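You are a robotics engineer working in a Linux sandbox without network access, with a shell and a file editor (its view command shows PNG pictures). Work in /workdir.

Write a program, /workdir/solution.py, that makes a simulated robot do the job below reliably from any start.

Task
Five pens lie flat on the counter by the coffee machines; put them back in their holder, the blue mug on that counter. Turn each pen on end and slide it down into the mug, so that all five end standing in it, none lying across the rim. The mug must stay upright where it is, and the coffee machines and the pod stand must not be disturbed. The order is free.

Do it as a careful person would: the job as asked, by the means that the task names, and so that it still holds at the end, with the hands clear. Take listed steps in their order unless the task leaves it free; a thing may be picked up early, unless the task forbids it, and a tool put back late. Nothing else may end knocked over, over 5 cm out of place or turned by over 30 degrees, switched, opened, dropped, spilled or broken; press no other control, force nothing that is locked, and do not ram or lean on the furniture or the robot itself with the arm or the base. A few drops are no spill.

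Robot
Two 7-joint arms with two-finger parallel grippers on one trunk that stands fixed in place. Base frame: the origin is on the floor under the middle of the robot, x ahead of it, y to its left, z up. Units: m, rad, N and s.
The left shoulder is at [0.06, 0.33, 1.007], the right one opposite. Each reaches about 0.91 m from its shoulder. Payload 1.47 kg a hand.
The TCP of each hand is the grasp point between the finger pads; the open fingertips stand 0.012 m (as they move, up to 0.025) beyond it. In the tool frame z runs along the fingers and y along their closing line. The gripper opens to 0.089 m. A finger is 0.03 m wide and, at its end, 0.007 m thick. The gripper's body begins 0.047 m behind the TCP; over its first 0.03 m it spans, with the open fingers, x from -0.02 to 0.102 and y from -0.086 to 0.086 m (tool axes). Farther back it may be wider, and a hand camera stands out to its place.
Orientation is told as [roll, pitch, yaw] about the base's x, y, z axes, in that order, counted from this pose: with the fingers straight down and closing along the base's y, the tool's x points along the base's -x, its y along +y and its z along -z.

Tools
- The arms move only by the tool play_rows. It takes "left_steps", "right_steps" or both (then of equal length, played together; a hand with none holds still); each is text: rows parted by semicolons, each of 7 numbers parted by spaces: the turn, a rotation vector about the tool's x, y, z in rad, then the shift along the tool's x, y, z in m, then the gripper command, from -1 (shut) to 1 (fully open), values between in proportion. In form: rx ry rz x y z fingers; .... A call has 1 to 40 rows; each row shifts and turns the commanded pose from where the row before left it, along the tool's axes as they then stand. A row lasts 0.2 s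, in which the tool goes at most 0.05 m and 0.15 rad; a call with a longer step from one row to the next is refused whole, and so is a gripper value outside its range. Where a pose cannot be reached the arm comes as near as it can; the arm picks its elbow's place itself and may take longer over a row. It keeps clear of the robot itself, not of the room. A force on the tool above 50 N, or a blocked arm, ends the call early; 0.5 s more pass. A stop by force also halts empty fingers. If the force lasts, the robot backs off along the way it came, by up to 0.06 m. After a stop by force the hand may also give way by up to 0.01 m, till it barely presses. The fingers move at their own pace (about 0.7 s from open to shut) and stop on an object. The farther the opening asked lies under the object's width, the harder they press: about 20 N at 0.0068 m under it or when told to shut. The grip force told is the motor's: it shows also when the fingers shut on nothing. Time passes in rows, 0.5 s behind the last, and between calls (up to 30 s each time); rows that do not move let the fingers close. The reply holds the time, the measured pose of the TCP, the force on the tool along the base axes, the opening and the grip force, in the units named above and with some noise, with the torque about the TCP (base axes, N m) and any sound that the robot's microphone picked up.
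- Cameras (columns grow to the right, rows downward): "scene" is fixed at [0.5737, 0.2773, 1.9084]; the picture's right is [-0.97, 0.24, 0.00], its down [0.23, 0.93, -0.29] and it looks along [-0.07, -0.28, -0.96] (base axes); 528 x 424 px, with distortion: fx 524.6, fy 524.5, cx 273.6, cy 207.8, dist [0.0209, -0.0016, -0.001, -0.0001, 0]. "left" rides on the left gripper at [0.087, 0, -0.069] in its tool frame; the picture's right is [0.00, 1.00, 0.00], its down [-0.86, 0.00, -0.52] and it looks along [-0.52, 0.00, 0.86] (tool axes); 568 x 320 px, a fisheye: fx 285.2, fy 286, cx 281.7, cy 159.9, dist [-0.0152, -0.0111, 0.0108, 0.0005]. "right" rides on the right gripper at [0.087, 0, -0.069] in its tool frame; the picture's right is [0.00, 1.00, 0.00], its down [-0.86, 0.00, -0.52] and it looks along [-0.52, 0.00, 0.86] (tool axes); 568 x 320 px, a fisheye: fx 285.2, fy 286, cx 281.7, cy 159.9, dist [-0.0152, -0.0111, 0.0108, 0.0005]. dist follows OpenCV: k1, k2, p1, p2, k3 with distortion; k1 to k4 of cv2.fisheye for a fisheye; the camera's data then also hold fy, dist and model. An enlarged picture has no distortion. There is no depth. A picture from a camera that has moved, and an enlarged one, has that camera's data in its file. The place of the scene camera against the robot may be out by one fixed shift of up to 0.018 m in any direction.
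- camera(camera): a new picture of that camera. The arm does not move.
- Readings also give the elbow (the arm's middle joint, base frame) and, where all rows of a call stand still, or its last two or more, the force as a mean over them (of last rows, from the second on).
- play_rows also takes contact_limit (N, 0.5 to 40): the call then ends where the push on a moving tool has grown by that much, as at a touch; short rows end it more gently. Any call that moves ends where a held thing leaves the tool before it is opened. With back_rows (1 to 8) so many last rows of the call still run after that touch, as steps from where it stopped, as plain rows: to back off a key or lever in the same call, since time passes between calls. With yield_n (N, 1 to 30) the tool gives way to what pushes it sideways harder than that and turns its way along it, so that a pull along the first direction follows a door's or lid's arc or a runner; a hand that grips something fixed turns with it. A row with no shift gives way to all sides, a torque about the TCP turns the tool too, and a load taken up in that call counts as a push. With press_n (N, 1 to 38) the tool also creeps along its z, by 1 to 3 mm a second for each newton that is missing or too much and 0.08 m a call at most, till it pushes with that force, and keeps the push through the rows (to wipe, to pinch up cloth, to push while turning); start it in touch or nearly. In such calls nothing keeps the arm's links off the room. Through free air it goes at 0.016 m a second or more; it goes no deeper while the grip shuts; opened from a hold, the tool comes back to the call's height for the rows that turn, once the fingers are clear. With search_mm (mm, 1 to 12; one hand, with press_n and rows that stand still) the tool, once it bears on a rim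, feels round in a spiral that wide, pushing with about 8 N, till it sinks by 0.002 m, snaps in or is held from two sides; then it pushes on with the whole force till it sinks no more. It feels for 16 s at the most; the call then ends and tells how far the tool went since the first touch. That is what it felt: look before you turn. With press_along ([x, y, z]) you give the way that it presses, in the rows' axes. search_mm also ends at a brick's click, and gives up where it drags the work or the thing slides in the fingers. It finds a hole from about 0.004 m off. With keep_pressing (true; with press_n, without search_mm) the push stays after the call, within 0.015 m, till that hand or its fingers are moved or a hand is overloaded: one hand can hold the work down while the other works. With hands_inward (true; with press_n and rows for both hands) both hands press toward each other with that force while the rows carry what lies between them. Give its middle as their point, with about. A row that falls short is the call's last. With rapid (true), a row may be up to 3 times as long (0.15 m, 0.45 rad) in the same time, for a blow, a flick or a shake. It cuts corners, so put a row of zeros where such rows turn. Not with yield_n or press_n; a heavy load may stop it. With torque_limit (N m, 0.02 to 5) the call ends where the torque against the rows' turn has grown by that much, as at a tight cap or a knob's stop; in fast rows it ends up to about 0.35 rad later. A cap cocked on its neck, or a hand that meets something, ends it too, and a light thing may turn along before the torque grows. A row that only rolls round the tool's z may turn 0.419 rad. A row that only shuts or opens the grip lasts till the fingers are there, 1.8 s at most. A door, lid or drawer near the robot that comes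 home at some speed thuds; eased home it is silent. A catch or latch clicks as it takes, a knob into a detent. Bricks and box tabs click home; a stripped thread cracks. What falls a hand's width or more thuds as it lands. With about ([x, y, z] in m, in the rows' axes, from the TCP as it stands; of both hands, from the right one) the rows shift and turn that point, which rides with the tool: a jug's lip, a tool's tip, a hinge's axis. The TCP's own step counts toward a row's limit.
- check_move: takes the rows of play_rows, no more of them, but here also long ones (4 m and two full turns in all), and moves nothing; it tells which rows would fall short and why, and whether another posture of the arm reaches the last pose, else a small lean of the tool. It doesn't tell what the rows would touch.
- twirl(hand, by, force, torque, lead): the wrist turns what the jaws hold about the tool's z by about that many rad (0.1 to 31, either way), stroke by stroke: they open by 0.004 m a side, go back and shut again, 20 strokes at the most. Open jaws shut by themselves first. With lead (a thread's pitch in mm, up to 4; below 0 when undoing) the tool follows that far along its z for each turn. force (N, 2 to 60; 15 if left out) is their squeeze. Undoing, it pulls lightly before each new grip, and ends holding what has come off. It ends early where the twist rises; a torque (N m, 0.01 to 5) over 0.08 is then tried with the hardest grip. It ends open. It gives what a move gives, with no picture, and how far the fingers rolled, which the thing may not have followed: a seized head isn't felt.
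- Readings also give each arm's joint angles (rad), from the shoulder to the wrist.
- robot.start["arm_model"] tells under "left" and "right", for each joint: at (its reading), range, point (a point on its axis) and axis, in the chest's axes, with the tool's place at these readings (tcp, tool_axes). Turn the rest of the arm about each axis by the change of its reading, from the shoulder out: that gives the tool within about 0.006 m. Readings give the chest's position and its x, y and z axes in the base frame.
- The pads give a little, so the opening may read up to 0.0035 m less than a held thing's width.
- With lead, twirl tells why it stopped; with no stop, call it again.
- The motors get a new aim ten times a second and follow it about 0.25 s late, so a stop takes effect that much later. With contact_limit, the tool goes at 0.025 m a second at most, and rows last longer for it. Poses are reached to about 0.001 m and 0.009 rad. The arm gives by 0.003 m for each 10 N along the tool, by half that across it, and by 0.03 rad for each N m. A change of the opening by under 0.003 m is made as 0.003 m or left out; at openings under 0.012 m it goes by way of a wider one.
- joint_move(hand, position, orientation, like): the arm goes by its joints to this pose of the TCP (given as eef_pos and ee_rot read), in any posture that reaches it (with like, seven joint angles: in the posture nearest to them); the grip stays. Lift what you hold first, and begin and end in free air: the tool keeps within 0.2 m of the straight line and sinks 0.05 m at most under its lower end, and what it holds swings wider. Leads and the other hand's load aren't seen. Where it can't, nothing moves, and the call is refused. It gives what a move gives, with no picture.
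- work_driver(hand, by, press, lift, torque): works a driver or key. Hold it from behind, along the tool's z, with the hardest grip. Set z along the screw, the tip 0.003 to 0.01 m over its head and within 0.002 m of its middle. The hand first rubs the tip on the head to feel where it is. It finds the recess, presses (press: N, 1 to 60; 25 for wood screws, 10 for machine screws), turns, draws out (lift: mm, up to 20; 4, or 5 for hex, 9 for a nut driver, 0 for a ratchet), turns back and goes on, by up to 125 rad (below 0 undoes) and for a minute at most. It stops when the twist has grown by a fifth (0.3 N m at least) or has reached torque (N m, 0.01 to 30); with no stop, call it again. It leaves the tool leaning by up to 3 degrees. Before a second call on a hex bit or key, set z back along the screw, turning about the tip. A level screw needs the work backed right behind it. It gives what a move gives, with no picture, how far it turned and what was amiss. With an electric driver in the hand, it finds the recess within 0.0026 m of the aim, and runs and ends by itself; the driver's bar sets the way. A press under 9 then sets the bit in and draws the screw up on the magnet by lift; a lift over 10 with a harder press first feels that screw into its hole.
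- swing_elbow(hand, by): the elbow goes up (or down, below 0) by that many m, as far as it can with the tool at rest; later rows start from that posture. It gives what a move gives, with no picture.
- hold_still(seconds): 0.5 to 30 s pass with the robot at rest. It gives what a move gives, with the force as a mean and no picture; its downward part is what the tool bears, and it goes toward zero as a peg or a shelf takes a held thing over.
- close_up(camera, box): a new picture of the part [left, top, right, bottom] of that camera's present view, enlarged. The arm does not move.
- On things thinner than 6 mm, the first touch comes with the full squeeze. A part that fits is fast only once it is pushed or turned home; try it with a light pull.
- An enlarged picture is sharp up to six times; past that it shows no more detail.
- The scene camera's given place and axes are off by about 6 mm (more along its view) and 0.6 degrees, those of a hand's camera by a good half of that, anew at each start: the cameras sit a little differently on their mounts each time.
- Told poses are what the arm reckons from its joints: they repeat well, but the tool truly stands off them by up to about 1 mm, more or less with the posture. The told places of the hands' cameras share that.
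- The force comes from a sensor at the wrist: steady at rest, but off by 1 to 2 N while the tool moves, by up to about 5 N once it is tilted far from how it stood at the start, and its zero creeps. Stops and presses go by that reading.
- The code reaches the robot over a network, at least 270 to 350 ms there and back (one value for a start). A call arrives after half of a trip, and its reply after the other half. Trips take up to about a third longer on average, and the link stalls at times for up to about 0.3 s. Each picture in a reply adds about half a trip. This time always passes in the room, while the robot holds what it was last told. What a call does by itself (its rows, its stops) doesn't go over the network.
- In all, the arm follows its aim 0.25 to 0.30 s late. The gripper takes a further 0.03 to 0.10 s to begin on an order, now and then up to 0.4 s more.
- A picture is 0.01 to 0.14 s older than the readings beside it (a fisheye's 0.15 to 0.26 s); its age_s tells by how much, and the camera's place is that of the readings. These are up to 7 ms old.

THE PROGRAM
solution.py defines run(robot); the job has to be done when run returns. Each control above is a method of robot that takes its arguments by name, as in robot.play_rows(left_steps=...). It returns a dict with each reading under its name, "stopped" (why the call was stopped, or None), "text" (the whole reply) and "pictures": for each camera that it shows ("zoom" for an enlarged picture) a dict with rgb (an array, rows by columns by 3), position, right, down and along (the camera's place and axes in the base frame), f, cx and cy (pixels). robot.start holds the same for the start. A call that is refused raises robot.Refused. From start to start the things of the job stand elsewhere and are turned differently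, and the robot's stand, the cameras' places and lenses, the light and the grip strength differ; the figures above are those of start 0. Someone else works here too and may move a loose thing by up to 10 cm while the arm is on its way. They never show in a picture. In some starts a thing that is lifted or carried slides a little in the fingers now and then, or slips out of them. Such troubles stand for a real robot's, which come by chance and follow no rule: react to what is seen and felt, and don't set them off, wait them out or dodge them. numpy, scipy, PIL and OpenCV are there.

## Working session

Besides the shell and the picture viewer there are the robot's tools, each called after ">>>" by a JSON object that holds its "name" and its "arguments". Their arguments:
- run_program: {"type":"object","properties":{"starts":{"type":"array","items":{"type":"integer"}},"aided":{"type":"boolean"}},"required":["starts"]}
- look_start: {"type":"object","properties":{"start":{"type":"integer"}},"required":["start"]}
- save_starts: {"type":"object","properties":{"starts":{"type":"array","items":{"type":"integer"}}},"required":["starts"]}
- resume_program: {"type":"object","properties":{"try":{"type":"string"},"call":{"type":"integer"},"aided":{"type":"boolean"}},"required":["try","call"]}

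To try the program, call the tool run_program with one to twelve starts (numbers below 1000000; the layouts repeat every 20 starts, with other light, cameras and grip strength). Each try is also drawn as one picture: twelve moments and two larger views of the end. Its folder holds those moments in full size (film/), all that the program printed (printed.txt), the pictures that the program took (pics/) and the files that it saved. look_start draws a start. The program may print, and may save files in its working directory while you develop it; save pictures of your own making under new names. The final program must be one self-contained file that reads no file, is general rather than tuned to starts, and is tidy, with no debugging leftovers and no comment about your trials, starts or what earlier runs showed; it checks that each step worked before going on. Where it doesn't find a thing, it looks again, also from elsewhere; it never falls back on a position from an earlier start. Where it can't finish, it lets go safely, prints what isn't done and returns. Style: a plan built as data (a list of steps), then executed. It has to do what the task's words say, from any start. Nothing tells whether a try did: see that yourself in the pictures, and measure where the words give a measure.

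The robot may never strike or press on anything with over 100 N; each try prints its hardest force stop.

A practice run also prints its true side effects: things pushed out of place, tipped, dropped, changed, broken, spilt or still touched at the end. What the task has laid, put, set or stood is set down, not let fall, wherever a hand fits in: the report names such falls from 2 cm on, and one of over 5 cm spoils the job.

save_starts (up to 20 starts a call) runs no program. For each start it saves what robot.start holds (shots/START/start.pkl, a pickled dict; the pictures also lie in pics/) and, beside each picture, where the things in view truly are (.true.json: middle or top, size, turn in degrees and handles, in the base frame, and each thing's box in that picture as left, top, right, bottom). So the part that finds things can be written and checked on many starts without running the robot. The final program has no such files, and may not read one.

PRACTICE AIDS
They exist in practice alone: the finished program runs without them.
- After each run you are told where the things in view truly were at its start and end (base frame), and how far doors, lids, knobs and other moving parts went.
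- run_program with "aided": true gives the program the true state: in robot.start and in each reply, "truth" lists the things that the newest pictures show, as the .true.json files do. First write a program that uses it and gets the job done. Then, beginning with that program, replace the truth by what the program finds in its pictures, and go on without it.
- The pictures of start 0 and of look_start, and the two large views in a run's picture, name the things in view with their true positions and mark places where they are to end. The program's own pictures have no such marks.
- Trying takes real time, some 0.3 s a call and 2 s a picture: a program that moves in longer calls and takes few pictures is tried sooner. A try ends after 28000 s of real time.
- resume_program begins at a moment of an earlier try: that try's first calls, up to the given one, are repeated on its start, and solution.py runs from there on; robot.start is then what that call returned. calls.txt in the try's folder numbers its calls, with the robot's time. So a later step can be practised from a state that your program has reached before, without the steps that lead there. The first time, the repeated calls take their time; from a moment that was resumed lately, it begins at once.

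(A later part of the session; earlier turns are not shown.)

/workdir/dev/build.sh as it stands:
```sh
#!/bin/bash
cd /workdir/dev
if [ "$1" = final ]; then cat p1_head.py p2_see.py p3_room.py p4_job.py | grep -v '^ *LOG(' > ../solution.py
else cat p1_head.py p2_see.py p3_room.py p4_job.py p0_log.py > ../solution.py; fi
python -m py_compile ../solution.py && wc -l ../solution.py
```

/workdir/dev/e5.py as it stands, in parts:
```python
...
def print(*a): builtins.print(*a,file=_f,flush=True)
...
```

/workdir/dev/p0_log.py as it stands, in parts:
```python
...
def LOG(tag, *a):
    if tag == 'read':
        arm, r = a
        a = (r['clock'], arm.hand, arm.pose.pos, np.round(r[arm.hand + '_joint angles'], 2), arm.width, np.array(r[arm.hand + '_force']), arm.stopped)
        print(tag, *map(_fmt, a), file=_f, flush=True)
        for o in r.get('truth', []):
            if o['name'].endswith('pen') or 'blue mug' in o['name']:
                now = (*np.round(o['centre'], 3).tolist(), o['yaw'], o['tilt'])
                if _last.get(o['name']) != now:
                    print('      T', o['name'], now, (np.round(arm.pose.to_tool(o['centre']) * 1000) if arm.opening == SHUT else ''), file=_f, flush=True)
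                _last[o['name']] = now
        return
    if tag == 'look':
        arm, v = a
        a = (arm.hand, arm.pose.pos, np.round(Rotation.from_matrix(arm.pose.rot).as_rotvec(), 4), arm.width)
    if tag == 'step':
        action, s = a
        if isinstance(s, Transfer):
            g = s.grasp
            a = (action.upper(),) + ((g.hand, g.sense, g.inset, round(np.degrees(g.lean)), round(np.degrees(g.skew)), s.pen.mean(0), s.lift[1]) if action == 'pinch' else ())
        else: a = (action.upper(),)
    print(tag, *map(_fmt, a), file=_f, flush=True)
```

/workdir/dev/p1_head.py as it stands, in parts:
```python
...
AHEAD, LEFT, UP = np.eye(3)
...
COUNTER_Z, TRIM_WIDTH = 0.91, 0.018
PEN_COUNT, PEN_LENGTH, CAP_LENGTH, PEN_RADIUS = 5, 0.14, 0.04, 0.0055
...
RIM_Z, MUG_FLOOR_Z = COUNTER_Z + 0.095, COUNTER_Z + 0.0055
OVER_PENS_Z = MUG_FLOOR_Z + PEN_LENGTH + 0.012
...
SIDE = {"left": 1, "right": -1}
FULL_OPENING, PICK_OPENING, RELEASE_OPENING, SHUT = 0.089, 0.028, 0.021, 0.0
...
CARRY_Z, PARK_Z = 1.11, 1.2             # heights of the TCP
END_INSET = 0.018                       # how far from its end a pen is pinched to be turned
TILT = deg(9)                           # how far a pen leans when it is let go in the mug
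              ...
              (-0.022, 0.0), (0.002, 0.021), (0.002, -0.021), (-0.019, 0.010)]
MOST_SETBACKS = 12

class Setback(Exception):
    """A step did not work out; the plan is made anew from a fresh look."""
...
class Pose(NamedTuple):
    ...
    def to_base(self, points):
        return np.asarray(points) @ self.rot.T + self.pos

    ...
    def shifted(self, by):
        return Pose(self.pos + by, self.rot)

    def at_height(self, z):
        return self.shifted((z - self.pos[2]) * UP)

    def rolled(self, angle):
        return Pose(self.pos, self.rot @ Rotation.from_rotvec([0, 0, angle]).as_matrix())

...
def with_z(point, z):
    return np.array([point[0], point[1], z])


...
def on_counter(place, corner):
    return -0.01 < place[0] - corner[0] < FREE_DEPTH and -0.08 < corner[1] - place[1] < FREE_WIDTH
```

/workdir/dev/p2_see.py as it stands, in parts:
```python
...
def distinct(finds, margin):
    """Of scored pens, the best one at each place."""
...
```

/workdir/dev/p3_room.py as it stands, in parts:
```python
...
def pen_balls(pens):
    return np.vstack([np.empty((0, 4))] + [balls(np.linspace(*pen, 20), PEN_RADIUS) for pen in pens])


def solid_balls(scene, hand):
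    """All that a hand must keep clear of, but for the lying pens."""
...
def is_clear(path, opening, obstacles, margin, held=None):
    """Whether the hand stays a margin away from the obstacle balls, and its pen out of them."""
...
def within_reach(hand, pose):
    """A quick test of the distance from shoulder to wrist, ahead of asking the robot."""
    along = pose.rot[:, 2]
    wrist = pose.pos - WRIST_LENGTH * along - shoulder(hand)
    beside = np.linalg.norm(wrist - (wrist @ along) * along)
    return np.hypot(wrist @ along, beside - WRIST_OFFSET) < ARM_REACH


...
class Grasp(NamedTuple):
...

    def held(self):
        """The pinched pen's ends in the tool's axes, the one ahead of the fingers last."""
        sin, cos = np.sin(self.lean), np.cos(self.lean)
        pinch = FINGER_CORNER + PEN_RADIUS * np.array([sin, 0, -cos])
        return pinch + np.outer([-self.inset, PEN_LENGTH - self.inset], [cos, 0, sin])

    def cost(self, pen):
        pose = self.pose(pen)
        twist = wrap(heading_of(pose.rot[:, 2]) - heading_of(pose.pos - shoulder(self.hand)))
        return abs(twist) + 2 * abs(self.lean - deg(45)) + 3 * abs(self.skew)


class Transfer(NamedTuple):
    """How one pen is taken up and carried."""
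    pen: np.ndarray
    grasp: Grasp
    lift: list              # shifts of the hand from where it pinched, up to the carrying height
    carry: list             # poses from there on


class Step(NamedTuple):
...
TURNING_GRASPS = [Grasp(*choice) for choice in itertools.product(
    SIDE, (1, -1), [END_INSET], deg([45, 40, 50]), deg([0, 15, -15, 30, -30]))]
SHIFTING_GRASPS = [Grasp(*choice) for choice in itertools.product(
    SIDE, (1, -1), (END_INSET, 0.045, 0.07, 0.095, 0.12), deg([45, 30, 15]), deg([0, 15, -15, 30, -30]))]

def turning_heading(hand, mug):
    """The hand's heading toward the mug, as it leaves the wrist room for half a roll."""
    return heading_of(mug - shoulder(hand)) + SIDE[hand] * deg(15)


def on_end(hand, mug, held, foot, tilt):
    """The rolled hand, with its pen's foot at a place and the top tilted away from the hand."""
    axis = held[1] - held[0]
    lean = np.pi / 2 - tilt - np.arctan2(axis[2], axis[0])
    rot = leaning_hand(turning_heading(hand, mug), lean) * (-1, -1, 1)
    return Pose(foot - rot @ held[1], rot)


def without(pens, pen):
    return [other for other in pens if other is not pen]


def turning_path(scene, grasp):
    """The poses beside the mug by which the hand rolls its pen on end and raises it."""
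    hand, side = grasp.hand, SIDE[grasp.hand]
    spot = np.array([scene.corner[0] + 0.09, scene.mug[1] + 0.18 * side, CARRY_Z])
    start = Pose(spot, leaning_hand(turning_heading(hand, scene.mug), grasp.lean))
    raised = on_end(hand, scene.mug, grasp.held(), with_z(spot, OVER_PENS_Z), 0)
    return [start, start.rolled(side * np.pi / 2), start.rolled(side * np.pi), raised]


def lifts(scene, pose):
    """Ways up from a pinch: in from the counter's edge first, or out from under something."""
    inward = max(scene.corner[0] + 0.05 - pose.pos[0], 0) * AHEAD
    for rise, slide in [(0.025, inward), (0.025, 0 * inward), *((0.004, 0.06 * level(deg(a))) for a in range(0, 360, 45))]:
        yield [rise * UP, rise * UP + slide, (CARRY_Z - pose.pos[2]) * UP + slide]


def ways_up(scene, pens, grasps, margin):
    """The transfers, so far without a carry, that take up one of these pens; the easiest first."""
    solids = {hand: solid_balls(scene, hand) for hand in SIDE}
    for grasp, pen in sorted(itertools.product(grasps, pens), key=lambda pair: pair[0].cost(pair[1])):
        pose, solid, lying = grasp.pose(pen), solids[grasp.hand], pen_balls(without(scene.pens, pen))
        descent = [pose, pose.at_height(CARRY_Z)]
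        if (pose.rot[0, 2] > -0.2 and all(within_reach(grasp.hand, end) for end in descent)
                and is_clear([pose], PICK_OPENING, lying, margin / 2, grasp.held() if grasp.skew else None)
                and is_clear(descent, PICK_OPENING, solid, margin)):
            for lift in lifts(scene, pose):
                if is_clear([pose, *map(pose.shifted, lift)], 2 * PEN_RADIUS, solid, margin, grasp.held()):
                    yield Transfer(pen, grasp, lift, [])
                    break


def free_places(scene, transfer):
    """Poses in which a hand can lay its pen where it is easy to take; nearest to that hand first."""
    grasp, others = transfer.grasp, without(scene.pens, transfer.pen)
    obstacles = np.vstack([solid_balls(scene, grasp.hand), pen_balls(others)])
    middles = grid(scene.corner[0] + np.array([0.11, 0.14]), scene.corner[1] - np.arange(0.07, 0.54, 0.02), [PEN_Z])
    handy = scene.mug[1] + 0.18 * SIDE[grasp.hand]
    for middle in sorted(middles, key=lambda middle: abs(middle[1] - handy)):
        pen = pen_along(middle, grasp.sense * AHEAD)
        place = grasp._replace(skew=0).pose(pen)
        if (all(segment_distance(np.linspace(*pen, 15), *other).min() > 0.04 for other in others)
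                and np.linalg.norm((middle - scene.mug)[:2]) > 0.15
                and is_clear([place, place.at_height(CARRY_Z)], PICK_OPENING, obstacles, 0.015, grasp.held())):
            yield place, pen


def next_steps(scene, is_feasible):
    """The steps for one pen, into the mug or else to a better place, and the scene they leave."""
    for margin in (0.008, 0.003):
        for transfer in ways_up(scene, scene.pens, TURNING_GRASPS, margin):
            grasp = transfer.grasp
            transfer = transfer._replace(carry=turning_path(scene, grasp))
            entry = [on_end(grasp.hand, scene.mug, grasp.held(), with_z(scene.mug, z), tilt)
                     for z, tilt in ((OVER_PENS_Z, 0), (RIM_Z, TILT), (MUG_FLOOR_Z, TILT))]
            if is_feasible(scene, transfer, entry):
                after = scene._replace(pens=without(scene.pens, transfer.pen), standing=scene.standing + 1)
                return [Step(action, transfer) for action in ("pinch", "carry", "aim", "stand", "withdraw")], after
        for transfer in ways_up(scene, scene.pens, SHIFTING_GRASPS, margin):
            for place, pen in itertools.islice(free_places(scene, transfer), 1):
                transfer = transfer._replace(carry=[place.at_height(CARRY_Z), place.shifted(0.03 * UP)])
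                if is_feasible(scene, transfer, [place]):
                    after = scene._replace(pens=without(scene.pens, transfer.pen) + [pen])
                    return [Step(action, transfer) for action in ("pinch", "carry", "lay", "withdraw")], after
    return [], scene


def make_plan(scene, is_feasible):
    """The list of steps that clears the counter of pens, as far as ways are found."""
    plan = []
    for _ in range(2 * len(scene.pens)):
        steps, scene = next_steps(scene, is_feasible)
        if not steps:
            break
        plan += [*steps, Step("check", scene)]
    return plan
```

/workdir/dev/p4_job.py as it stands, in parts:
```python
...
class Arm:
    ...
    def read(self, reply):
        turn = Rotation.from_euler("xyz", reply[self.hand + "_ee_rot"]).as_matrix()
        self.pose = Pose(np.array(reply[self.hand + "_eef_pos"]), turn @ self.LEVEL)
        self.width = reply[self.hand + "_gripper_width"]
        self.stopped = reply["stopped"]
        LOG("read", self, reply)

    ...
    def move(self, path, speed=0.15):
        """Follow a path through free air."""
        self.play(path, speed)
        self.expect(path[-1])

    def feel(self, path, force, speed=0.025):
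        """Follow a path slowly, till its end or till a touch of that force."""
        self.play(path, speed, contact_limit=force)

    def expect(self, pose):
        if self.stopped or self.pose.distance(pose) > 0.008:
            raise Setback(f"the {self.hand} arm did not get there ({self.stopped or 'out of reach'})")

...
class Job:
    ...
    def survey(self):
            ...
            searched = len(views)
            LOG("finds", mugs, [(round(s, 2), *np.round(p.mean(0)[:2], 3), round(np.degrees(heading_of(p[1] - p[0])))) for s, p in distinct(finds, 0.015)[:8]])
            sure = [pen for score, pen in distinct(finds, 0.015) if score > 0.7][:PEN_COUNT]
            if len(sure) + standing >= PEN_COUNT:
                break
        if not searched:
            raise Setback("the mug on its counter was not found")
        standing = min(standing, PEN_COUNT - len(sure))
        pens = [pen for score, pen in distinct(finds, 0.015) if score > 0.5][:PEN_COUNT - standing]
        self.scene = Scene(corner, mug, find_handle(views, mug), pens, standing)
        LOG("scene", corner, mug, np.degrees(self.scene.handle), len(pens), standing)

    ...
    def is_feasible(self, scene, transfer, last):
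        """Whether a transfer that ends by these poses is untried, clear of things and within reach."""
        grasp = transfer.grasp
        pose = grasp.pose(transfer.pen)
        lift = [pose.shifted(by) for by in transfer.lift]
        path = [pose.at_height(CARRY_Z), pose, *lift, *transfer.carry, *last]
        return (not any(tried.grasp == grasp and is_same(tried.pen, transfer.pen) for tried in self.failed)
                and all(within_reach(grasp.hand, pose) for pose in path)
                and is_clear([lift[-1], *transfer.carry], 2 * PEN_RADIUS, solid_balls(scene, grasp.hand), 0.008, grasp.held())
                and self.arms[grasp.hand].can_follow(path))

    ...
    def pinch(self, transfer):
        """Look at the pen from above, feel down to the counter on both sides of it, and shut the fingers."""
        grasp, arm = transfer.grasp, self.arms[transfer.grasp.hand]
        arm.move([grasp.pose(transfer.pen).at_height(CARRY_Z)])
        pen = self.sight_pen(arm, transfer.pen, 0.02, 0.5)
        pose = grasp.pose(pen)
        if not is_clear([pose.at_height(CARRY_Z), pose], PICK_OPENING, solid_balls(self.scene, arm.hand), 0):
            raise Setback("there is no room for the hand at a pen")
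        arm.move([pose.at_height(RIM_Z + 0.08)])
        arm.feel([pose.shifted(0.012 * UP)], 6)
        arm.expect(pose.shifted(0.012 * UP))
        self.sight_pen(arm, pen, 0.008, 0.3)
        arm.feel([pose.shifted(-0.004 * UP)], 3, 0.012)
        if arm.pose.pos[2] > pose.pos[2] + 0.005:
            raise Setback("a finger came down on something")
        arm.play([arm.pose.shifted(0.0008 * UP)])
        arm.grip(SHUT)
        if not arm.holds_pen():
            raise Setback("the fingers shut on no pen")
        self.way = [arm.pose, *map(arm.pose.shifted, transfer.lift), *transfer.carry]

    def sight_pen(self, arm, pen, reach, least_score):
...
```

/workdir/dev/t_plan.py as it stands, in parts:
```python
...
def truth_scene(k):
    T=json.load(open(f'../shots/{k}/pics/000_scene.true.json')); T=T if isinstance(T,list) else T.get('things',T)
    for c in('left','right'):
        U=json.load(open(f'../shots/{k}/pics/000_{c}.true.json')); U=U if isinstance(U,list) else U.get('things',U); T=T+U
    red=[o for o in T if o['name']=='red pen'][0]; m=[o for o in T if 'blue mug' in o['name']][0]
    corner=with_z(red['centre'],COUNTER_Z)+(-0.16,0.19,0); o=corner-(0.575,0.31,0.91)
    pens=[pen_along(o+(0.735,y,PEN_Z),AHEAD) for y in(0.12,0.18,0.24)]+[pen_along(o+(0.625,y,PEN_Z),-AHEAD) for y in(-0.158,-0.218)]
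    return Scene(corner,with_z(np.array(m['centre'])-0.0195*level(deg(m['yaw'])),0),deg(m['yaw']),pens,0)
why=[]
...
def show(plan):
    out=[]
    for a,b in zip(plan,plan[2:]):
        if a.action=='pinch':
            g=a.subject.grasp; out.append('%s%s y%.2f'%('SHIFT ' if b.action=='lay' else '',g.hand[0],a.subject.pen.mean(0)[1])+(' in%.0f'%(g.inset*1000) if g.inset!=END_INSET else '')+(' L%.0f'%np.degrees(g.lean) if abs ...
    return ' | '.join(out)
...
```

```bash
cd /workdir/dev
cat > ed.py <<'EOF'
def sub(f,a,b):
    s=open(f).read(); assert s.count(a)==1,(f,s.count(a),a); open(f,'w').write(s.replace(a,b))
def between(f,a,b,new):
    s=open(f).read(); i=s.index(a); j=s.index(b,i) if b else len(s); open(f,'w').write(s[:i]+new+s[j:])
EOF
python - <<'EOF'
from ed import *
between('p3_room.py','def turning_path(','def lifts(','''def turning_paths(scene, grasp):
    """Ways to roll a pen on end beside the mug and raise it: low, and well in from the counter's edge."""
    side = SIDE[grasp.hand]
    for depth, beside in itertools.product((0.14, 0.11, 0.08), (0.15, 0.18)):
        spot = scene.corner[0] + depth, scene.mug[1] + beside * side
        low, high = (on_end(grasp.hand, scene.mug, grasp.held(), with_z(spot, z), 0) for z in (COUNTER_Z + 0.03, OVER_PENS_Z))
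        yield [low.rolled(-side * np.pi), low.rolled(-side * np.pi / 2), low, high]


''')
between('p3_room.py','def ways_up(','def free_places(','''def ways_up(scene, grasps, opening, margin, pen_margin):
    """The transfers, so far without a carry, that take up a lying pen; the easiest first."""
    solids = {hand: solid_balls(scene, hand) for hand in SIDE}
    for grasp, pen in sorted(itertools.product(grasps, scene.pens), key=lambda pair: pair[0].cost(pair[1])):
        pose, solid, others = grasp.pose(pen), solids[grasp.hand], pen_balls(without(scene.pens, pen))
        descent = [pose, pose.at_height(CARRY_Z)]
        if (pose.rot[0, 2] > -0.2 and all(within_reach(grasp.hand, end) for end in descent)
                and is_clear([pose], opening, pen_balls([pen]), 0.002)
                and is_clear([pose], opening, others, pen_margin, grasp.held() if grasp.skew else None)
                and is_clear(descent, opening, solid, margin)):
            for lift in lifts(scene, pose):
                if is_clear([pose, *map(pose.shifted, lift)], 2 * PEN_RADIUS, solid, margin, grasp.held()):
                    yield Transfer(pen, grasp, opening, lift, [])
                    break


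''')
between('p3_room.py','def next_steps(','def make_plan(','''def next_steps(scene, is_feasible):
    """The steps for one pen, into the mug or else to a better place, and the scene they leave."""
    for room in ROOMS:
        for transfer in ways_up(scene, TURNING_GRASPS, *room):
            grasp, others = transfer.grasp, without(scene.pens, transfer.pen)
            entry = [on_end(grasp.hand, scene.mug, grasp.held(), with_z(scene.mug, z), tilt)
                     for z, tilt in ((OVER_PENS_Z, 0), (RIM_Z, TILT), (MUG_FLOOR_Z, TILT))]
            for carry in turning_paths(scene, grasp):
                transfer = transfer._replace(carry=carry)
                if is_feasible(scene, transfer, entry):
                    return ([Step(action, transfer) for action in ("pinch", "carry", "aim", "stand", "withdraw")],
                            scene._replace(pens=others, standing=scene.standing + 1))
        for transfer in ways_up(scene, SHIFTING_GRASPS, *room):
            for place, pen in itertools.islice(free_places(scene, transfer), 1):
                transfer = transfer._replace(carry=[place.at_height(CARRY_Z), place.shifted(0.03 * UP)])
                if is_feasible(scene, transfer, [place]):
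                    return ([Step(action, transfer) for action in ("pinch", "carry", "lay", "withdraw")],
                            scene._replace(pens=without(scene.pens, transfer.pen) + [pen]))
    return [], scene


''')
sub('p3_room.py','''    grasp: Grasp
    lift: list ''','''    grasp: Grasp
    opening: float          # of the fingers on the way down
    lift: list ''')
sub('p3_room.py','''

def turning_heading(''','''
# The fingers' opening, their margin from solid things and that from other pens; the roomiest first.
ROOMS = [(PICK_OPENING, 0.008, 0.004), (PICK_OPENING, 0.003, 0.0015), (0.019, 0.003, -0.003)]


def turning_heading(''')
sub('p3_room.py','''    def held(self):''','''    def hover(self, pen):
        """The hand above that, where its camera sees all of the pen."""
        return self._replace(inset=END_INSET).pose(pen).at_height(CARRY_Z)

    def held(self):''')
sub('p1_head.py','MOST_SETBACKS = 12','MOST_SETBACKS = 20')
sub('p4_job.py','path = [pose.at_height(CARRY_Z), pose, *lift','path = [grasp.hover(transfer.pen), pose.at_height(CARRY_Z), pose, *lift')
between('p4_job.py','        arm.move([grasp.pose(transfer.pen).at_height(CARRY_Z)])','        arm.feel([pose.shifted(-0.004 * UP)], 3, 0.012)','''        arm.opening = transfer.opening
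        arm.move([grasp.hover(transfer.pen)])
        pen = self.sight_pen(arm, transfer.pen, 0.02, 0.55)
        pose = grasp.pose(pen)
        if not is_clear([pose.at_height(CARRY_Z), pose], arm.opening, solid_balls(self.scene, arm.hand), 0):
            raise Setback("there is no room for the hand at a pen")
        arm.move([pose.at_height(CARRY_Z)])
        arm.feel([pose.shifted(0.012 * UP)], 6)
        arm.expect(pose.shifted(0.012 * UP))
        if grasp.inset == END_INSET:
            self.sight_pen(arm, pen, 0.008, 0.35)
''')
sub('p4_job.py','''        pens = [pen for score, pen in distinct(finds, 0.015) if score > 0.5][:PEN_COUNT - standing]
''','''        pens = sure or [pen for score, pen in distinct(finds, 0.015) if score > 0.5][:PEN_COUNT - standing]
''')
sub('p1_head.py','return -0.01 < place[0] - corner[0]','return 0.005 < place[0] - corner[0]')
sub('p0_log.py',"s.pen.mean(0), s.lift[1])","s.pen.mean(0), s.lift[1], s.opening, s.carry[-1].pos)")
EOF
./build.sh; python - <<'EOF'
exec(open('t_plan.py').read().split("if __name__")[0])
for k in range(20):
    s=truth_scene(k); t=time.time(); why.clear(); plan=make_plan(s,feas)
    print(k,'%.1fs'%(time.time()-t),len(plan[-1].subject.pens),show(plan),'|',' '.join('%.0f/%.0f'%(100*(p.subject.carry[-1].to_base(p.subject.grasp.held()[1])[0]-s.corner[0]),100*abs(p.subject.carry[-1].to_base(p.subject.grasp.held()[1])[1]-s.mug[1])) for p in plan if p.action=='aim'))
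EOF
```

```text
962 ../solution.py
0 0.2s 0 l y0.24 | r y-0.22 | l y0.18 | r y-0.16 | l y0.12 | 14/15 14/15 14/15 14/15 14/15
1 0.2s 0 l y0.24 | r y-0.22 | l y0.18 | r y-0.16 | l y0.12 | 14/15 14/15 14/15 14/15 14/15
2 0.2s 0 l y0.29 | l y0.23 | r y-0.17 | r y-0.11 | l y0.17 S-15 | 14/15 14/15 14/15 14/15 14/15
3 0.2s 0 l y0.24 | r y-0.22 | l y0.18 | r y-0.16 | l y0.12 S-30 | 14/15 14/15 14/15 14/15 14/15
4 0.2s 0 r y-0.27 | l y0.19 | r y-0.21 | l y0.13 | l y0.07 L50 | 14/15 14/15 14/15 14/15 14/15
5 0.2s 0 r y-0.27 | l y0.19 | r y-0.21 | l y0.13 | l y0.07 | 14/15 14/15 14/15 14/15 14/15
6 0.3s 0 r y-0.27 | l y0.19 | r y-0.21 | l y0.13 | SHIFT l y0.07 in95 S-30 | l y0.17 | 14/15 14/15 14/15 14/15 14/15
7 0.2s 0 l y0.29 | l y0.23 | r y-0.17 | r y-0.11 | l y0.17 S-15 | 14/15 14/15 14/15 14/15 14/15
8 0.2s 0 l y0.24 | r y-0.22 | l y0.18 | l y0.12 | r y-0.16 | 14/15 14/15 14/15 14/15 14/15
9 0.2s 0 r y-0.27 | l y0.19 | r y-0.21 | l y0.13 | SHIFT l y0.07 in120 S-15 | l y0.17 | 14/15 14/15 14/15 14/15 14/15
10 0.2s 0 l y0.24 | r y-0.22 | l y0.18 | r y-0.16 | l y0.12 S-30 | 14/15 14/15 14/15 14/15 14/15
11 0.2s 0 l y0.24 | r y-0.22 | l y0.18 | r y-0.16 | l y0.12 S-15 | 14/15 14/15 14/15 14/15 14/15
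12 0.2s 0 r y-0.27 | l y0.19 | r y-0.21 | l y0.13 | l y0.07 | 14/15 14/18 14/15 14/18 14/18
13 0.4s 0 l y0.24 | r y-0.22 | l y0.18 | r y-0.16 | SHIFT l y0.12 in120 S-30 | l y0.22 | 14/15 14/15 14/15 14/15 14/15
14 0.2s 0 r y-0.27 | l y0.19 | r y-0.21 | l y0.13 | l y0.07 | 14/15 14/15 14/15 14/15 14/15
15 0.2s 0 l y0.24 | r y-0.22 | l y0.18 | l y0.12 | r y-0.16 | 14/15 14/15 14/15 14/15 14/15
16 0.2s 0 l y0.29 | l y0.23 | r y-0.17 | r y-0.11 | SHIFT l y0.17 in95 S-15 | l y0.23 | 14/15 14/15 14/15 14/15 14/15
17 0.2s 0 l y0.24 | r y-0.22 | l y0.18 | r y-0.16 | l y0.12 S-15 | 14/15 14/15 14/15 14/15 14/15
18 0.2s 0 l y0.24 | r y-0.22 | l y0.18 | r y-0.16 | SHIFT l y0.12 in120 S-15 | l y0.22 | 14/15 14/15 14/15 14/15 14/15
19 0.3s 0 l y0.29 | l y0.23 | r y-0.17 | r y-0.11 | SHIFT l y0.17 in120 S-15 | l y0.27 | 14/15 14/15 14/15 14/15 14/15
```

>>> {"name": "run_program", "arguments": {"starts": [36,38,39,30,37,27,28,25], "aided": true}}

```text
start 36: the program ran to its end; ended at 475 s after 195 calls; force stops 0; side effects: none; picture: runs/011_start36/film.png
truly, at the start (base frame, m): blue pen middle [0.685, 0.29, 0.915], turned 90.0 degrees; blue mug middle [0.597, 0.078, 0.958], turned 109.0 degrees; black pen middle [0.685, 0.23, 0.915], turned 90.0 degrees; red pen middle [0.685, 0.17, 0.915], turned 90.0 degrees; blue pen middle [0.575, -0.108, 0.915], turned -90.0 degrees; black pen middle [0.575, -0.168, 0.915], turned -90.0 degrees; dishwasher start key middle [0.474, 0.044, 0.826], slid to -0.0 (shut 0.0, open 0.002); dishwasher cancel key middle [0.474, 0.114, 0.826], slid to -0.0 (shut 0.0, open 0.002)
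truly, at the end (base frame, m): blue pen middle [0.624, 0.062, 0.982], turned -94.0 degrees; blue mug middle [0.597, 0.078, 0.958], turned 109.0 degrees; black pen middle [0.624, 0.051, 0.983], turned -108.0 degrees; red pen middle [0.615, 0.043, 0.981], turned -94.0 degrees; blue pen middle [0.61, 0.078, 0.98], turned 117.0 degrees; black pen middle [0.61, 0.067, 0.976], turned 68.0 degrees; dishwasher cancel key middle [0.474, 0.114, 0.826], slid to -0.0 (shut 0.0, open 0.002); dishwasher start key middle [0.474, 0.044, 0.826], slid to -0.0 (shut 0.0, open 0.002); glass carafe middle [0.838, 0.299, 1.008], turned 155.0 degrees; morning roast coffee pod middle [0.848, -0.076, 1.208], turned -148.0 degrees; morning roast coffee pod middle [0.848, -0.076, 1.147], turned -149.0 degrees
truly, parts that move: dishwasher start key slides from 0 (shut) to 2 (open) mm: -0 at the start, -0 to -0 on the way, -0 at the end; dishwasher cancel key slides from 0 (shut) to 2 (open) mm: -0 at the start, -0 to -0 on the way, -0 at the end; carafe brewer lid turns from 0 (shut) to 75 (open) degrees: -0 at the start, -0 to -0 on the way, -0 at the end; carafe brewer sixteen oz key slides from 0 (shut) to 2 (open) mm: -0 at the start, -0 to -0 on the way, -0 at the end; carafe brewer twelve oz key slides from 0 (shut) to 2 (open) mm: -0 at the start, -0 to -0 on the way, -0 at the end; carafe brewer twenty-two oz key slides from 0 (shut) to 2 (open) mm: -0 at the start, -0 to -0 on the way, -0 at the end; pod brewer six oz key slides from 0 (shut) to 2 (open) mm: -0 at the start, -0 to -0 on the way, -0 at the end; pod brewer lid turns from 0 (shut) to 75 (open) degrees: -0 at the start, -0 to -0 on the way, -0 at the end
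Setback: the left arm did not get there (stopped in row 10 (left hand): the held thing left the tool; the commanded pose is now the measured one).
Setback: a pen is no longer where it was.
Setback: the left arm did not get there (stopped in row 12 (left hand): the held thing left the tool; the commanded pose is now the measured one).
All pens stand in the mug.

start 38: the program ran to its end; ended at 372 s after 142 calls; force stops 0; side effects: none; picture: runs/011_start38/film.png
truly, at the start (base frame, m): blue pen middle [0.735, 0.24, 0.915], turned 90.0 degrees; blue mug middle [0.637, 0.02, 0.958], turned -67.0 degrees; black pen middle [0.735, 0.18, 0.915], turned 90.0 degrees; red pen middle [0.735, 0.12, 0.915], turned 90.0 degrees; blue pen middle [0.625, -0.158, 0.915], turned -90.0 degrees; black pen middle [0.625, -0.218, 0.915], turned -90.0 degrees
truly, at the end (base frame, m): blue pen middle [0.655, 0.032, 0.984], turned -92.0 degrees; blue mug middle [0.637, 0.02, 0.958], turned -67.0 degrees; black pen middle [0.634, 0.052, 0.985], turned -92.0 degrees; red pen middle [0.637, 0.023, 0.977], turned -105.0 degrees; blue pen middle [0.632, 0.062, 0.984], turned 98.0 degrees; black pen middle [0.642, 0.042, 0.977], turned 101.0 degrees; dishwasher cancel key middle [0.524, 0.064, 0.826], slid to -0.0 (shut 0.0, open 0.002)
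truly, parts that move: dishwasher cancel key slides from 0 (shut) to 2 (open) mm: -0 at the start, -0 to -0 on the way, -0 at the end; carafe brewer lid turns from 0 (shut) to 75 (open) degrees: -0 at the start, -0 to -0 on the way, -0 at the end; carafe brewer sixteen oz key slides from 0 (shut) to 2 (open) mm: -0 at the start, -0 to -0 on the way, -0 at the end; carafe brewer twelve oz key slides from 0 (shut) to 2 (open) mm: -0 at the start, -0 to -0 on the way, -0 at the end; carafe brewer twenty-two oz key slides from 0 (shut) to 2 (open) mm: -0 at the start, -0 to -0 on the way, -0 at the end; pod brewer six oz key slides from 0 (shut) to 2 (open) mm: -0 at the start, -0 to -0 on the way, -0 at the end; pod brewer lid turns from 0 (shut) to 75 (open) degrees: -0 at the start, -0 to -0 on the way, -0 at the end; pod brewer eight oz key slides from 0 (shut) to 2 (open) mm: -0 at the start, -0 to -0 on the way, -0 at the end
All pens stand in the mug.

start 39: the program ran to its end; ended at 427 s after 180 calls; force stops 0; side effects: none; picture: runs/011_start39/film.png
truly, at the start (base frame, m): blue pen middle [0.685, 0.29, 0.915], turned 90.0 degrees; blue mug middle [0.582, 0.091, 0.958], turned 168.0 degrees; black pen middle [0.685, 0.23, 0.915], turned 90.0 degrees; red pen middle [0.685, 0.17, 0.915], turned 90.0 degrees; blue pen middle [0.575, -0.108, 0.915], turned -90.0 degrees; black pen middle [0.575, -0.168, 0.915], turned -90.0 degrees
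truly, at the end (base frame, m): blue pen middle [0.625, 0.09, 0.985], turned -96.0 degrees; blue mug middle [0.582, 0.091, 0.958], turned 168.0 degrees; black pen middle [0.622, 0.077, 0.984], turned -91.0 degrees; red pen middle [0.611, 0.07, 0.98], turned -94.0 degrees; blue pen middle [0.616, 0.106, 0.984], turned 95.0 degrees; black pen middle [0.608, 0.093, 0.976], turned 99.0 degrees; dishwasher cancel key middle [0.474, 0.114, 0.826], slid to -0.0 (shut 0.0, open 0.002); dishwasher start key middle [0.474, 0.044, 0.826], slid to -0.0 (shut 0.0, open 0.002); glass carafe middle [0.838, 0.299, 1.008], turned 155.0 degrees; morning roast coffee pod middle [0.848, -0.076, 1.208], turned -148.0 degrees
truly, parts that move: dishwasher cancel key slides from 0 (shut) to 2 (open) mm: -0 at the start, -0 to -0 on the way, -0 at the end; dishwasher start key slides from 0 (shut) to 2 (open) mm: -0 at the start, -0 to -0 on the way, -0 at the end; carafe brewer lid turns from 0 (shut) to 75 (open) degrees: -0 at the start, -0 to -0 on the way, -0 at the end; carafe brewer sixteen oz key slides from 0 (shut) to 2 (open) mm: -0 at the start, -0 to -0 on the way, -0 at the end; carafe brewer twelve oz key slides from 0 (shut) to 2 (open) mm: -0 at the start, -0 to -0 on the way, -0 at the end; carafe brewer twenty-two oz key slides from 0 (shut) to 2 (open) mm: -0 at the start, -0 to -0 on the way, -0 at the end; pod brewer six oz key slides from 0 (shut) to 2 (open) mm: -0 at the start, -0 to -0 on the way, -0 at the end; pod brewer lid turns from 0 (shut) to 75 (open) degrees: -0 at the start, -0 to -0 on the way, -0 at the end
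Setback: the right arm did not get there (stopped in row 5 (right hand): the held thing left the tool; the commanded pose is now the measured one).
Setback: the right arm did not get there (stopped in row 7 (right hand): the held thing left the tool; the commanded pose is now the measured one).
All pens stand in the mug.

start 30: the program ran to its end; ended at 344 s after 141 calls; force stops 0; side effects: none; picture: runs/011_start30/film.png
truly, at the start (base frame, m): blue pen middle [0.685, 0.24, 0.915], turned 90.0 degrees; blue mug middle [0.6, -0.002, 0.958], turned -21.0 degrees; black pen middle [0.685, 0.18, 0.915], turned 90.0 degrees; red pen middle [0.685, 0.12, 0.915], turned 90.0 degrees; blue pen middle [0.575, -0.158, 0.915], turned -90.0 degrees; black pen middle [0.575, -0.218, 0.915], turned -90.0 degrees; dishwasher start key middle [0.474, -0.006, 0.826], slid to -0.0 (shut 0.0, open 0.002); dishwasher cancel key middle [0.474, 0.064, 0.826], slid to -0.0 (shut 0.0, open 0.002)
truly, at the end (base frame, m): blue pen middle [0.605, 0.008, 0.983], turned -101.0 degrees; blue mug middle [0.6, -0.002, 0.958], turned -21.0 degrees; black pen middle [0.587, -0.006, 0.976], turned -95.0 degrees; red pen middle [0.576, -0.003, 0.984], turned -107.0 degrees; blue pen middle [0.598, 0.016, 0.98], turned 110.0 degrees; black pen middle [0.6, -0.005, 0.98], turned -105.0 degrees; morning roast coffee pod middle [0.848, -0.127, 1.208], turned -148.0 degrees; morning roast coffee pod middle [0.848, -0.127, 1.147], turned -149.0 degrees; dishwasher cancel key middle [0.474, 0.064, 0.826], slid to -0.0 (shut 0.0, open 0.002); glass carafe middle [0.838, 0.249, 1.008], turned 155.0 degrees; decaf coffee pod middle [0.889, -0.193, 1.208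], turned 32.0 degrees
truly, parts that move: dishwasher start key slides from 0 (shut) to 2 (open) mm: -0 at the start, -0 to -0 on the way, -0 at the end; dishwasher cancel key slides from 0 (shut) to 2 (open) mm: -0 at the start, -0 to -0 on the way, -0 at the end; carafe brewer lid turns from 0 (shut) to 75 (open) degrees: -0 at the start, -0 to -0 on the way, -0 at the end; carafe brewer sixteen oz key slides from 0 (shut) to 2 (open) mm: -0 at the start, -0 to -0 on the way, -0 at the end; carafe brewer twelve oz key slides from 0 (shut) to 2 (open) mm: -0 at the start, -0 to -0 on the way, -0 at the end; carafe brewer twenty-two oz key slides from 0 (shut) to 2 (open) mm: -0 at the start, -0 to -0 on the way, -0 at the end; pod brewer six oz key slides from 0 (shut) to 2 (open) mm: -0 at the start, -0 to -0 on the way, -0 at the end; pod brewer lid turns from 0 (shut) to 75 (open) degrees: -0 at the start, -0 to -0 on the way, -0 at the end
Setback: a pen is no longer where it was.
All pens stand in the mug.

start 37: the program ran to its end; ended at 317 s after 124 calls; force stops 0; side effects: none; picture: runs/011_start37/film.png
truly, at the start (base frame, m): blue pen middle [0.685, 0.24, 0.915], turned 90.0 degrees; blue mug middle [0.596, 0.01, 0.958], turned 169.0 degrees; black pen middle [0.685, 0.18, 0.915], turned 90.0 degrees; red pen middle [0.685, 0.12, 0.915], turned 90.0 degrees; blue pen middle [0.575, -0.158, 0.915], turned -90.0 degrees; black pen middle [0.575, -0.218, 0.915], turned -90.0 degrees; dishwasher start key middle [0.474, -0.006, 0.826], slid to -0.0 (shut 0.0, open 0.002); dishwasher cancel key middle [0.474, 0.064, 0.826], slid to -0.0 (shut 0.0, open 0.002)
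truly, at the end (base frame, m): blue pen middle [0.63, -0.011, 0.981], turned -106.0 degrees; blue mug middle [0.596, 0.01, 0.958], turned 169.0 degrees; black pen middle [0.621, 0.0, 0.977], turned -96.0 degrees; red pen middle [0.618, -0.009, 0.985], turned -95.0 degrees; blue pen middle [0.62, 0.032, 0.984], turned 96.0 degrees; black pen middle [0.629, 0.01, 0.977], turned 68.0 degrees; morning roast coffee pod middle [0.848, -0.127, 1.208], turned -148.0 degrees; morning roast coffee pod middle [0.848, -0.127, 1.147], turned -149.0 degrees; dishwasher cancel key middle [0.474, 0.064, 0.826], slid to -0.0 (shut 0.0, open 0.002); glass carafe middle [0.838, 0.249, 1.008], turned 155.0 degrees; decaf coffee pod middle [0.889, -0.193, 1.208], turned 32.0 degrees
truly, parts that move: dishwasher start key slides from 0 (shut) to 2 (open) mm: -0 at the start, -0 to -0 on the way, -0 at the end; dishwasher cancel key slides from 0 (shut) to 2 (open) mm: -0 at the start, -0 to -0 on the way, -0 at the end; carafe brewer lid turns from 0 (shut) to 75 (open) degrees: -0 at the start, -0 to -0 on the way, -0 at the end; carafe brewer sixteen oz key slides from 0 (shut) to 2 (open) mm: -0 at the start, -0 to -0 on the way, -0 at the end; carafe brewer twelve oz key slides from 0 (shut) to 2 (open) mm: -0 at the start, -0 to -0 on the way, -0 at the end; carafe brewer twenty-two oz key slides from 0 (shut) to 2 (open) mm: -0 at the start, -0 to -0 on the way, -0 at the end; pod brewer six oz key slides from 0 (shut) to 2 (open) mm: -0 at the start, -0 to -0 on the way, -0 at the end; pod brewer lid turns from 0 (shut) to 75 (open) degrees: -0 at the start, -0 to -0 on the way, -0 at the end
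All pens stand in the mug.

start 27: the program ran to its end; ended at 313 s after 124 calls; force stops 0; side effects: none; picture: runs/011_start27/film.png
truly, at the start (base frame, m): blue pen middle [0.685, 0.29, 0.915], turned 90.0 degrees; blue mug middle [0.625, 0.042, 0.958], turned -13.0 degrees; black pen middle [0.685, 0.23, 0.915], turned 90.0 degrees; red pen middle [0.685, 0.17, 0.915], turned 90.0 degrees; blue pen middle [0.575, -0.108, 0.915], turned -90.0 degrees; black pen middle [0.575, -0.168, 0.915], turned -90.0 degrees; dishwasher start key middle [0.474, 0.044, 0.826], slid to -0.0 (shut 0.0, open 0.002)
truly, at the end (base frame, m): blue pen middle [0.616, 0.037, 0.976], turned -98.0 degrees; blue mug middle [0.625, 0.042, 0.958], turned -13.0 degrees; black pen middle [0.63, 0.05, 0.984], turned -91.0 degrees; red pen middle [0.607, 0.029, 0.985], turned -93.0 degrees; blue pen middle [0.609, 0.066, 0.979], turned 74.0 degrees; black pen middle [0.612, 0.055, 0.976], turned 96.0 degrees; dishwasher cancel key middle [0.474, 0.114, 0.826], slid to -0.0 (shut 0.0, open 0.002); dishwasher start key middle [0.474, 0.044, 0.826], slid to -0.0 (shut 0.0, open 0.002); glass carafe middle [0.838, 0.299, 1.008], turned 155.0 degrees; morning roast coffee pod middle [0.848, -0.077, 1.208], turned -148.0 degrees; morning roast coffee pod middle [0.848, -0.077, 1.147], turned -149.0 degrees
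truly, parts that move: dishwasher start key slides from 0 (shut) to 2 (open) mm: -0 at the start, -0 to -0 on the way, -0 at the end; dishwasher cancel key slides from 0 (shut) to 2 (open) mm: -0 at the start, -0 to -0 on the way, -0 at the end; carafe brewer lid turns from 0 (shut) to 75 (open) degrees: -0 at the start, -0 to -0 on the way, -0 at the end; carafe brewer sixteen oz key slides from 0 (shut) to 2 (open) mm: -0 at the start, -0 to -0 on the way, -0 at the end; carafe brewer twelve oz key slides from 0 (shut) to 2 (open) mm: -0 at the start, -0 to -0 on the way, -0 at the end; carafe brewer twenty-two oz key slides from 0 (shut) to 2 (open) mm: -0 at the start, -0 to -0 on the way, -0 at the end; pod brewer six oz key slides from 0 (shut) to 2 (open) mm: -0 at the start, -0 to -0 on the way, -0 at the end; pod brewer lid turns from 0 (shut) to 75 (open) degrees: -0 at the start, -0 to -0 on the way, -0 at the end
All pens stand in the mug.

start 28: the program ran to its end; ended at 415 s after 177 calls; force stops 0; side effects: none; picture: runs/011_start28/film.png
truly, at the start (base frame, m): blue pen middle [0.685, 0.24, 0.915], turned 90.0 degrees; blue mug middle [0.642, 0.021, 0.958], turned 78.0 degrees; black pen middle [0.685, 0.18, 0.915], turned 90.0 degrees; red pen middle [0.685, 0.12, 0.915], turned 90.0 degrees; blue pen middle [0.575, -0.158, 0.915], turned -90.0 degrees; black pen middle [0.575, -0.218, 0.915], turned -90.0 degrees; dishwasher cancel key middle [0.474, 0.064, 0.826], slid to -0.0 (shut 0.0, open 0.002); dishwasher start key middle [0.474, -0.006, 0.826], slid to -0.0 (shut 0.0, open 0.002)
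truly, at the end (base frame, m): blue pen middle [0.661, 0.005, 0.983], turned -96.0 degrees; blue mug middle [0.642, 0.021, 0.958], turned 78.0 degrees; black pen middle [0.649, -0.002, 0.977], turned -94.0 degrees; red pen middle [0.645, 0.006, 0.979], turned -109.0 degrees; blue pen middle [0.647, -0.015, 0.979], turned 110.0 degrees; black pen middle [0.655, 0.014, 0.981], turned 101.0 degrees; morning roast coffee pod middle [0.848, -0.127, 1.208], turned -148.0 degrees; morning roast coffee pod middle [0.848, -0.127, 1.147], turned -149.0 degrees; dishwasher cancel key middle [0.474, 0.064, 0.826], slid to -0.0 (shut 0.0, open 0.002); glass carafe middle [0.838, 0.249, 1.008], turned 155.0 degrees; decaf coffee pod middle [0.889, -0.193, 1.208], turned 32.0 degrees
truly, parts that move: dishwasher cancel key slides from 0 (shut) to 2 (open) mm: -0 at the start, -0 to -0 on the way, -0 at the end; dishwasher start key slides from 0 (shut) to 2 (open) mm: -0 at the start, -0 to -0 on the way, -0 at the end; carafe brewer lid turns from 0 (shut) to 75 (open) degrees: -0 at the start, -0 to -0 on the way, -0 at the end; carafe brewer sixteen oz key slides from 0 (shut) to 2 (open) mm: -0 at the start, -0 to -0 on the way, -0 at the end; carafe brewer twelve oz key slides from 0 (shut) to 2 (open) mm: -0 at the start, -0 to -0 on the way, -0 at the end; carafe brewer twenty-two oz key slides from 0 (shut) to 2 (open) mm: -0 at the start, -0 to -0 on the way, -0 at the end; pod brewer six oz key slides from 0 (shut) to 2 (open) mm: -0 at the start, -0 to -0 on the way, -0 at the end; pod brewer lid turns from 0 (shut) to 75 (open) degrees: -0 at the start, -0 to -0 on the way, -0 at the end
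Setback: a pen is no longer where it was.
Setback: the right arm did not get there (stopped in row 6 (right hand): the held thing left the tool; the commanded pose is now the measured one).
Setback: the right arm did not get there (stopped in row 5 (right hand): the held thing left the tool; the commanded pose is now the measured one).
All pens stand in the mug.

start 25: the program ran to its end; ended at 323 s after 124 calls; force stops 0; side effects: none; picture: runs/011_start25/film.png
truly, at the start (base frame, m): blue pen middle [0.685, 0.19, 0.915], turned 90.0 degrees; blue mug middle [0.667, -0.071, 0.958], turned 174.0 degrees; black pen middle [0.685, 0.13, 0.915], turned 90.0 degrees; red pen middle [0.685, 0.07, 0.915], turned 90.0 degrees; blue pen middle [0.575, -0.208, 0.915], turned -90.0 degrees; black pen middle [0.575, -0.268, 0.915], turned -90.0 degrees
truly, at the end (base frame, m): blue pen middle [0.694, -0.082, 0.977], turned -86.0 degrees; blue mug middle [0.667, -0.071, 0.958], turned 173.0 degrees; black pen middle [0.695, -0.063, 0.982], turned -105.0 degrees; red pen middle [0.697, -0.094, 0.983], turned -101.0 degrees; blue pen middle [0.709, -0.079, 0.984], turned 88.0 degrees; black pen middle [0.704, -0.069, 0.98], turned 104.0 degrees; morning roast coffee pod middle [0.848, -0.176, 1.208], turned -148.0 degrees; morning roast coffee pod middle [0.848, -0.176, 1.147], turned -149.0 degrees; dishwasher start key middle [0.474, -0.056, 0.826], slid to -0.0 (shut 0.0, open 0.002); decaf coffee pod middle [0.889, -0.242, 1.208], turned 32.0 degrees; vanilla coffee pod middle [0.848, -0.176, 1.024], turned -148.0 degrees
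truly, parts that move: dishwasher start key slides from 0 (shut) to 2 (open) mm: -0 at the start, -0 to -0 on the way, -0 at the end; dishwasher cancel key slides from 0 (shut) to 2 (open) mm: -0 at the start, -0 to -0 on the way, -0 at the end; pod carousel rack turns from 0 (shut) to 360 (open) degrees: -0 at the start, -0 to -0 on the way, -0 at the end; pod brewer ten oz key slides from 0 (shut) to 2 (open) mm: -0 at the start, -0 to -0 on the way, -0 at the end; pod brewer lid turns from 0 (shut) to 75 (open) degrees: -0 at the start, -0 to -0 on the way, -0 at the end; pod brewer eight oz key slides from 0 (shut) to 2 (open) mm: -0 at the start, -0 to -0 on the way, -0 at the end; carafe brewer lid turns from 0 (shut) to 75 (open) degrees: -0 at the start, -0 to -0 on the way, -0 at the end; carafe brewer sixteen oz key slides from 0 (shut) to 2 (open) mm: -0 at the start, -0 to -0 on the way, -0 at the end
All pens stand in the mug.
```

```bash
cd /workdir/runs; cat > /workdir/dev/brief.sh <<'EOF'
for d in "$@"; do echo -n "== $d"; grep '^step PINCH\|^gap\|^SETB\|^step LAY\|^aim\|^held\|^sight' $d/log.txt | sed 's/stopped in row.*left the tool.*/LOST/; s/stopped in row.*/T/; s/step //; s/the .* arm did not get there//' | awk '/^sight/{printf " s%.2f",$2; next} /^held/{printf " h%.2f/%.0f",$2,$3; next} /^aim/{printf " a%s%s",$3,$4; next} /^gap/{printf " g%.0f",$4; next} /^PINCH/{printf "\n%s%s %s L%s S%s %s%s",substr($2,1,1),$3,($4=="0.018"?"":$4),$5,$6,$7,$8; next} {printf " | %s",substr($0,1,45)}'; echo; done
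EOF
bash /workdir/dev/brief.sh 011_start{36,39,30,28,38}; for d in 011_start*; do echo $d $(grep '^gap' $d/log.txt | awk '{printf "%.0f ",$4}') $(grep '^eye' $d/log.txt | cut -d' ' -f3-); done; grep -h 'read.*left the tool' 011*/log.txt | cut -c1-50
```

```text
== 011_start36
l1  L45 S0 [0.687,0.2885, s0.93 s0.68 h0.90/4 a[-1.5,1.0, g-2
l1  L45 S0 [0.685,0.231, s0.98 s0.72 | SETBACK  (LOST
l1  L45 S0 [0.672,0.2225, s0.99 s0.72 h0.91/5 a[-1.5,1.0, g-1
r-1  L45 S0 [0.576,-0.1735, s0.95 s0.00 | SETBACK a pen is no longer where it was
r-1  L45 S0 [0.6094,-0.2192, s0.96 s0.72 h0.99/3 a[1.5,1.0, g1
r-1  L45 S0 [0.576,-0.1125, s0.94 s0.97 h1.01/4 a[1.0,1.0, g-0
l1 0.095 L45 S-15 [0.688,0.17, s0.97 | LAY
l1  L45 S0 [0.636,0.246, s0.97 s0.81 | SETBACK  (LOST
l1  L45 S0 [0.6138,0.2483, s0.97 s0.73 h0.91/6 a[-1.5,0.5, g-1
== 011_start39
l1  L45 S0 [0.687,0.2925, s0.94 s0.78 h0.94/2 a[-1.5,0.0, g3
l1  L45 S0 [0.687,0.232, s0.99 s0.72 h0.95/2 a[-1.5,0.0, g-0
r-1  L45 S0 [0.576,-0.167, s0.95 s0.92 h0.92/-4 a[1.0,-0.5, g2
r-1  L45 S0 [0.576,-0.1075, s0.91 s0.97 | SETBACK  (LOST
r-1  L40 S0 [0.575,-0.1085, s0.94 s0.98 | SETBACK  (LOST
r-1  L45 S0 [0.61,-0.1145, s0.88 s0.93 h0.92/-2 a[0.0,-0.5, g2
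l1 0.120 L45 S-15 [0.688,0.172, s0.97 | LAY
l1  L45 S0 [0.636,0.268, s0.98 s0.72 h0.96/2 a[-0.5,-0.5, g-1
== 011_start30
l1  L45 S0 [0.688,0.239, s0.92 s0.77 h0.89/2 a[-3.0,1.5, g-1
r-1  L45 S0 [0.576,-0.217, s0.88 s0.00 | SETBACK a pen is no longer where it was
r-1  L45 S0 [0.6143,-0.2986, s0.93 s0.70 h1.04/2 a[-2.0,1.0, g0
l1  L45 S0 [0.686,0.178, s0.98 s0.76 h0.91/4 a[-2.5,2.0, g-3
r-1  L45 S0 [0.577,-0.157, s0.91 s0.94 h1.01/2 a[-2.0,1.5, g-1
l1  L45 S-30 [0.688,0.1176, s0.97 s0.92 h-0.14/-8 a[-3.0,2.5, g87 g-2
== 011_start28
l1  L45 S0 [0.683,0.2395, s0.94 s0.73 h0.92/2 a[0.5,-2.5, g1
r-1  L45 S0 [0.577,-0.2145, s0.97 s0.00 | SETBACK a pen is no longer where it was
r-1  L45 S0 [0.635,-0.2175, s0.96 s0.87 | SETBACK  (LOST
l1  L45 S0 [0.683,0.181, s0.98 s0.74 h0.93/1 a[1.0,-2.5, g4
l1  L45 S0 [0.683,0.121, s0.97 s0.72 h0.94/2 a[1.5,-2.5, g1
r-1  L45 S0 [0.573,-0.154, s0.93 s0.97 | SETBACK  (LOST
r-1  L40 S0 [0.632,-0.215, s0.97 s0.86 h1.01/1 a[1.0,-2.5, g2
r-1  L40 S0 [0.572,-0.15, s0.95 s0.97 h1.00/2 a[1.5,-2.0, g2
== 011_start38
l1  L45 S0 [0.732,0.2425, s0.93 s0.79 h0.94/-2 a[1.0,1.5, g4
r-1  L45 S0 [0.623,-0.2205, s0.96 s0.91 h0.99/-1 a[-0.5,0.0, g2
l1  L45 S0 [0.735,0.1795, s0.98 s0.87 h0.94/-1 a[2.0,1.0, g3
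r-1  L45 S0 [0.624,-0.16, s0.93 s0.97 h0.98/0 a[-2.0,-0.5, g1
l1 0.120 L45 S-15 [0.735,0.1195, s0.96 | LAY
l1  L45 S0 [0.686,0.218, s0.96 s0.80 h0.94/-0 a[1.0,1.5, g4
011_start25 1 1 2 2 2 [2.0, -1.3, 1.3] [0.3, -0.4, -3.3]
011_start27 1 3 1 -0 3 [-3.0, -0.3, -2.6] [-0.7, -2.0, 3.0]
011_start28 1 4 1 2 2 [-1.7, 0.0, 4.0] [1.9, -0.3, -3.9]
011_start30 -1 0 -3 -1 87 -2 [-1.3, -1.4, -1.0] [3.2, -3.6, 2.3]
011_start36 -2 -1 1 -0 -1 [1.7, -0.7, -1.0] [-0.6, -1.7, -1.0]
011_start37 1 -0 2 0 2 [1.4, 1.7, -1.4] [-1.0, -1.6, 1.2]
011_start38 4 2 3 1 4 [-0.3, 1.3, 2.0] [1.9, 1.0, -1.9]
011_start39 3 -0 2 2 -1 [-1.3, 3.0, -6.0] [-0.6, -2.3, 2.3]
read 129.100 right [0.5793, -0.2179, 0.9935] [-0.2
read 285.900 right [0.547, -0.1555, 0.9626] [-0.74
read 104.600 left [0.6273, 0.229, 1.0576] [0.05, -
read 404.900 left [0.5767, 0.2486, 1.0863] [0.08, 
read 218.600 right [0.5464, -0.1072, 0.9624] [-0.7
read 254.800 right [0.5762, -0.1083, 0.9751] [-0.2
```

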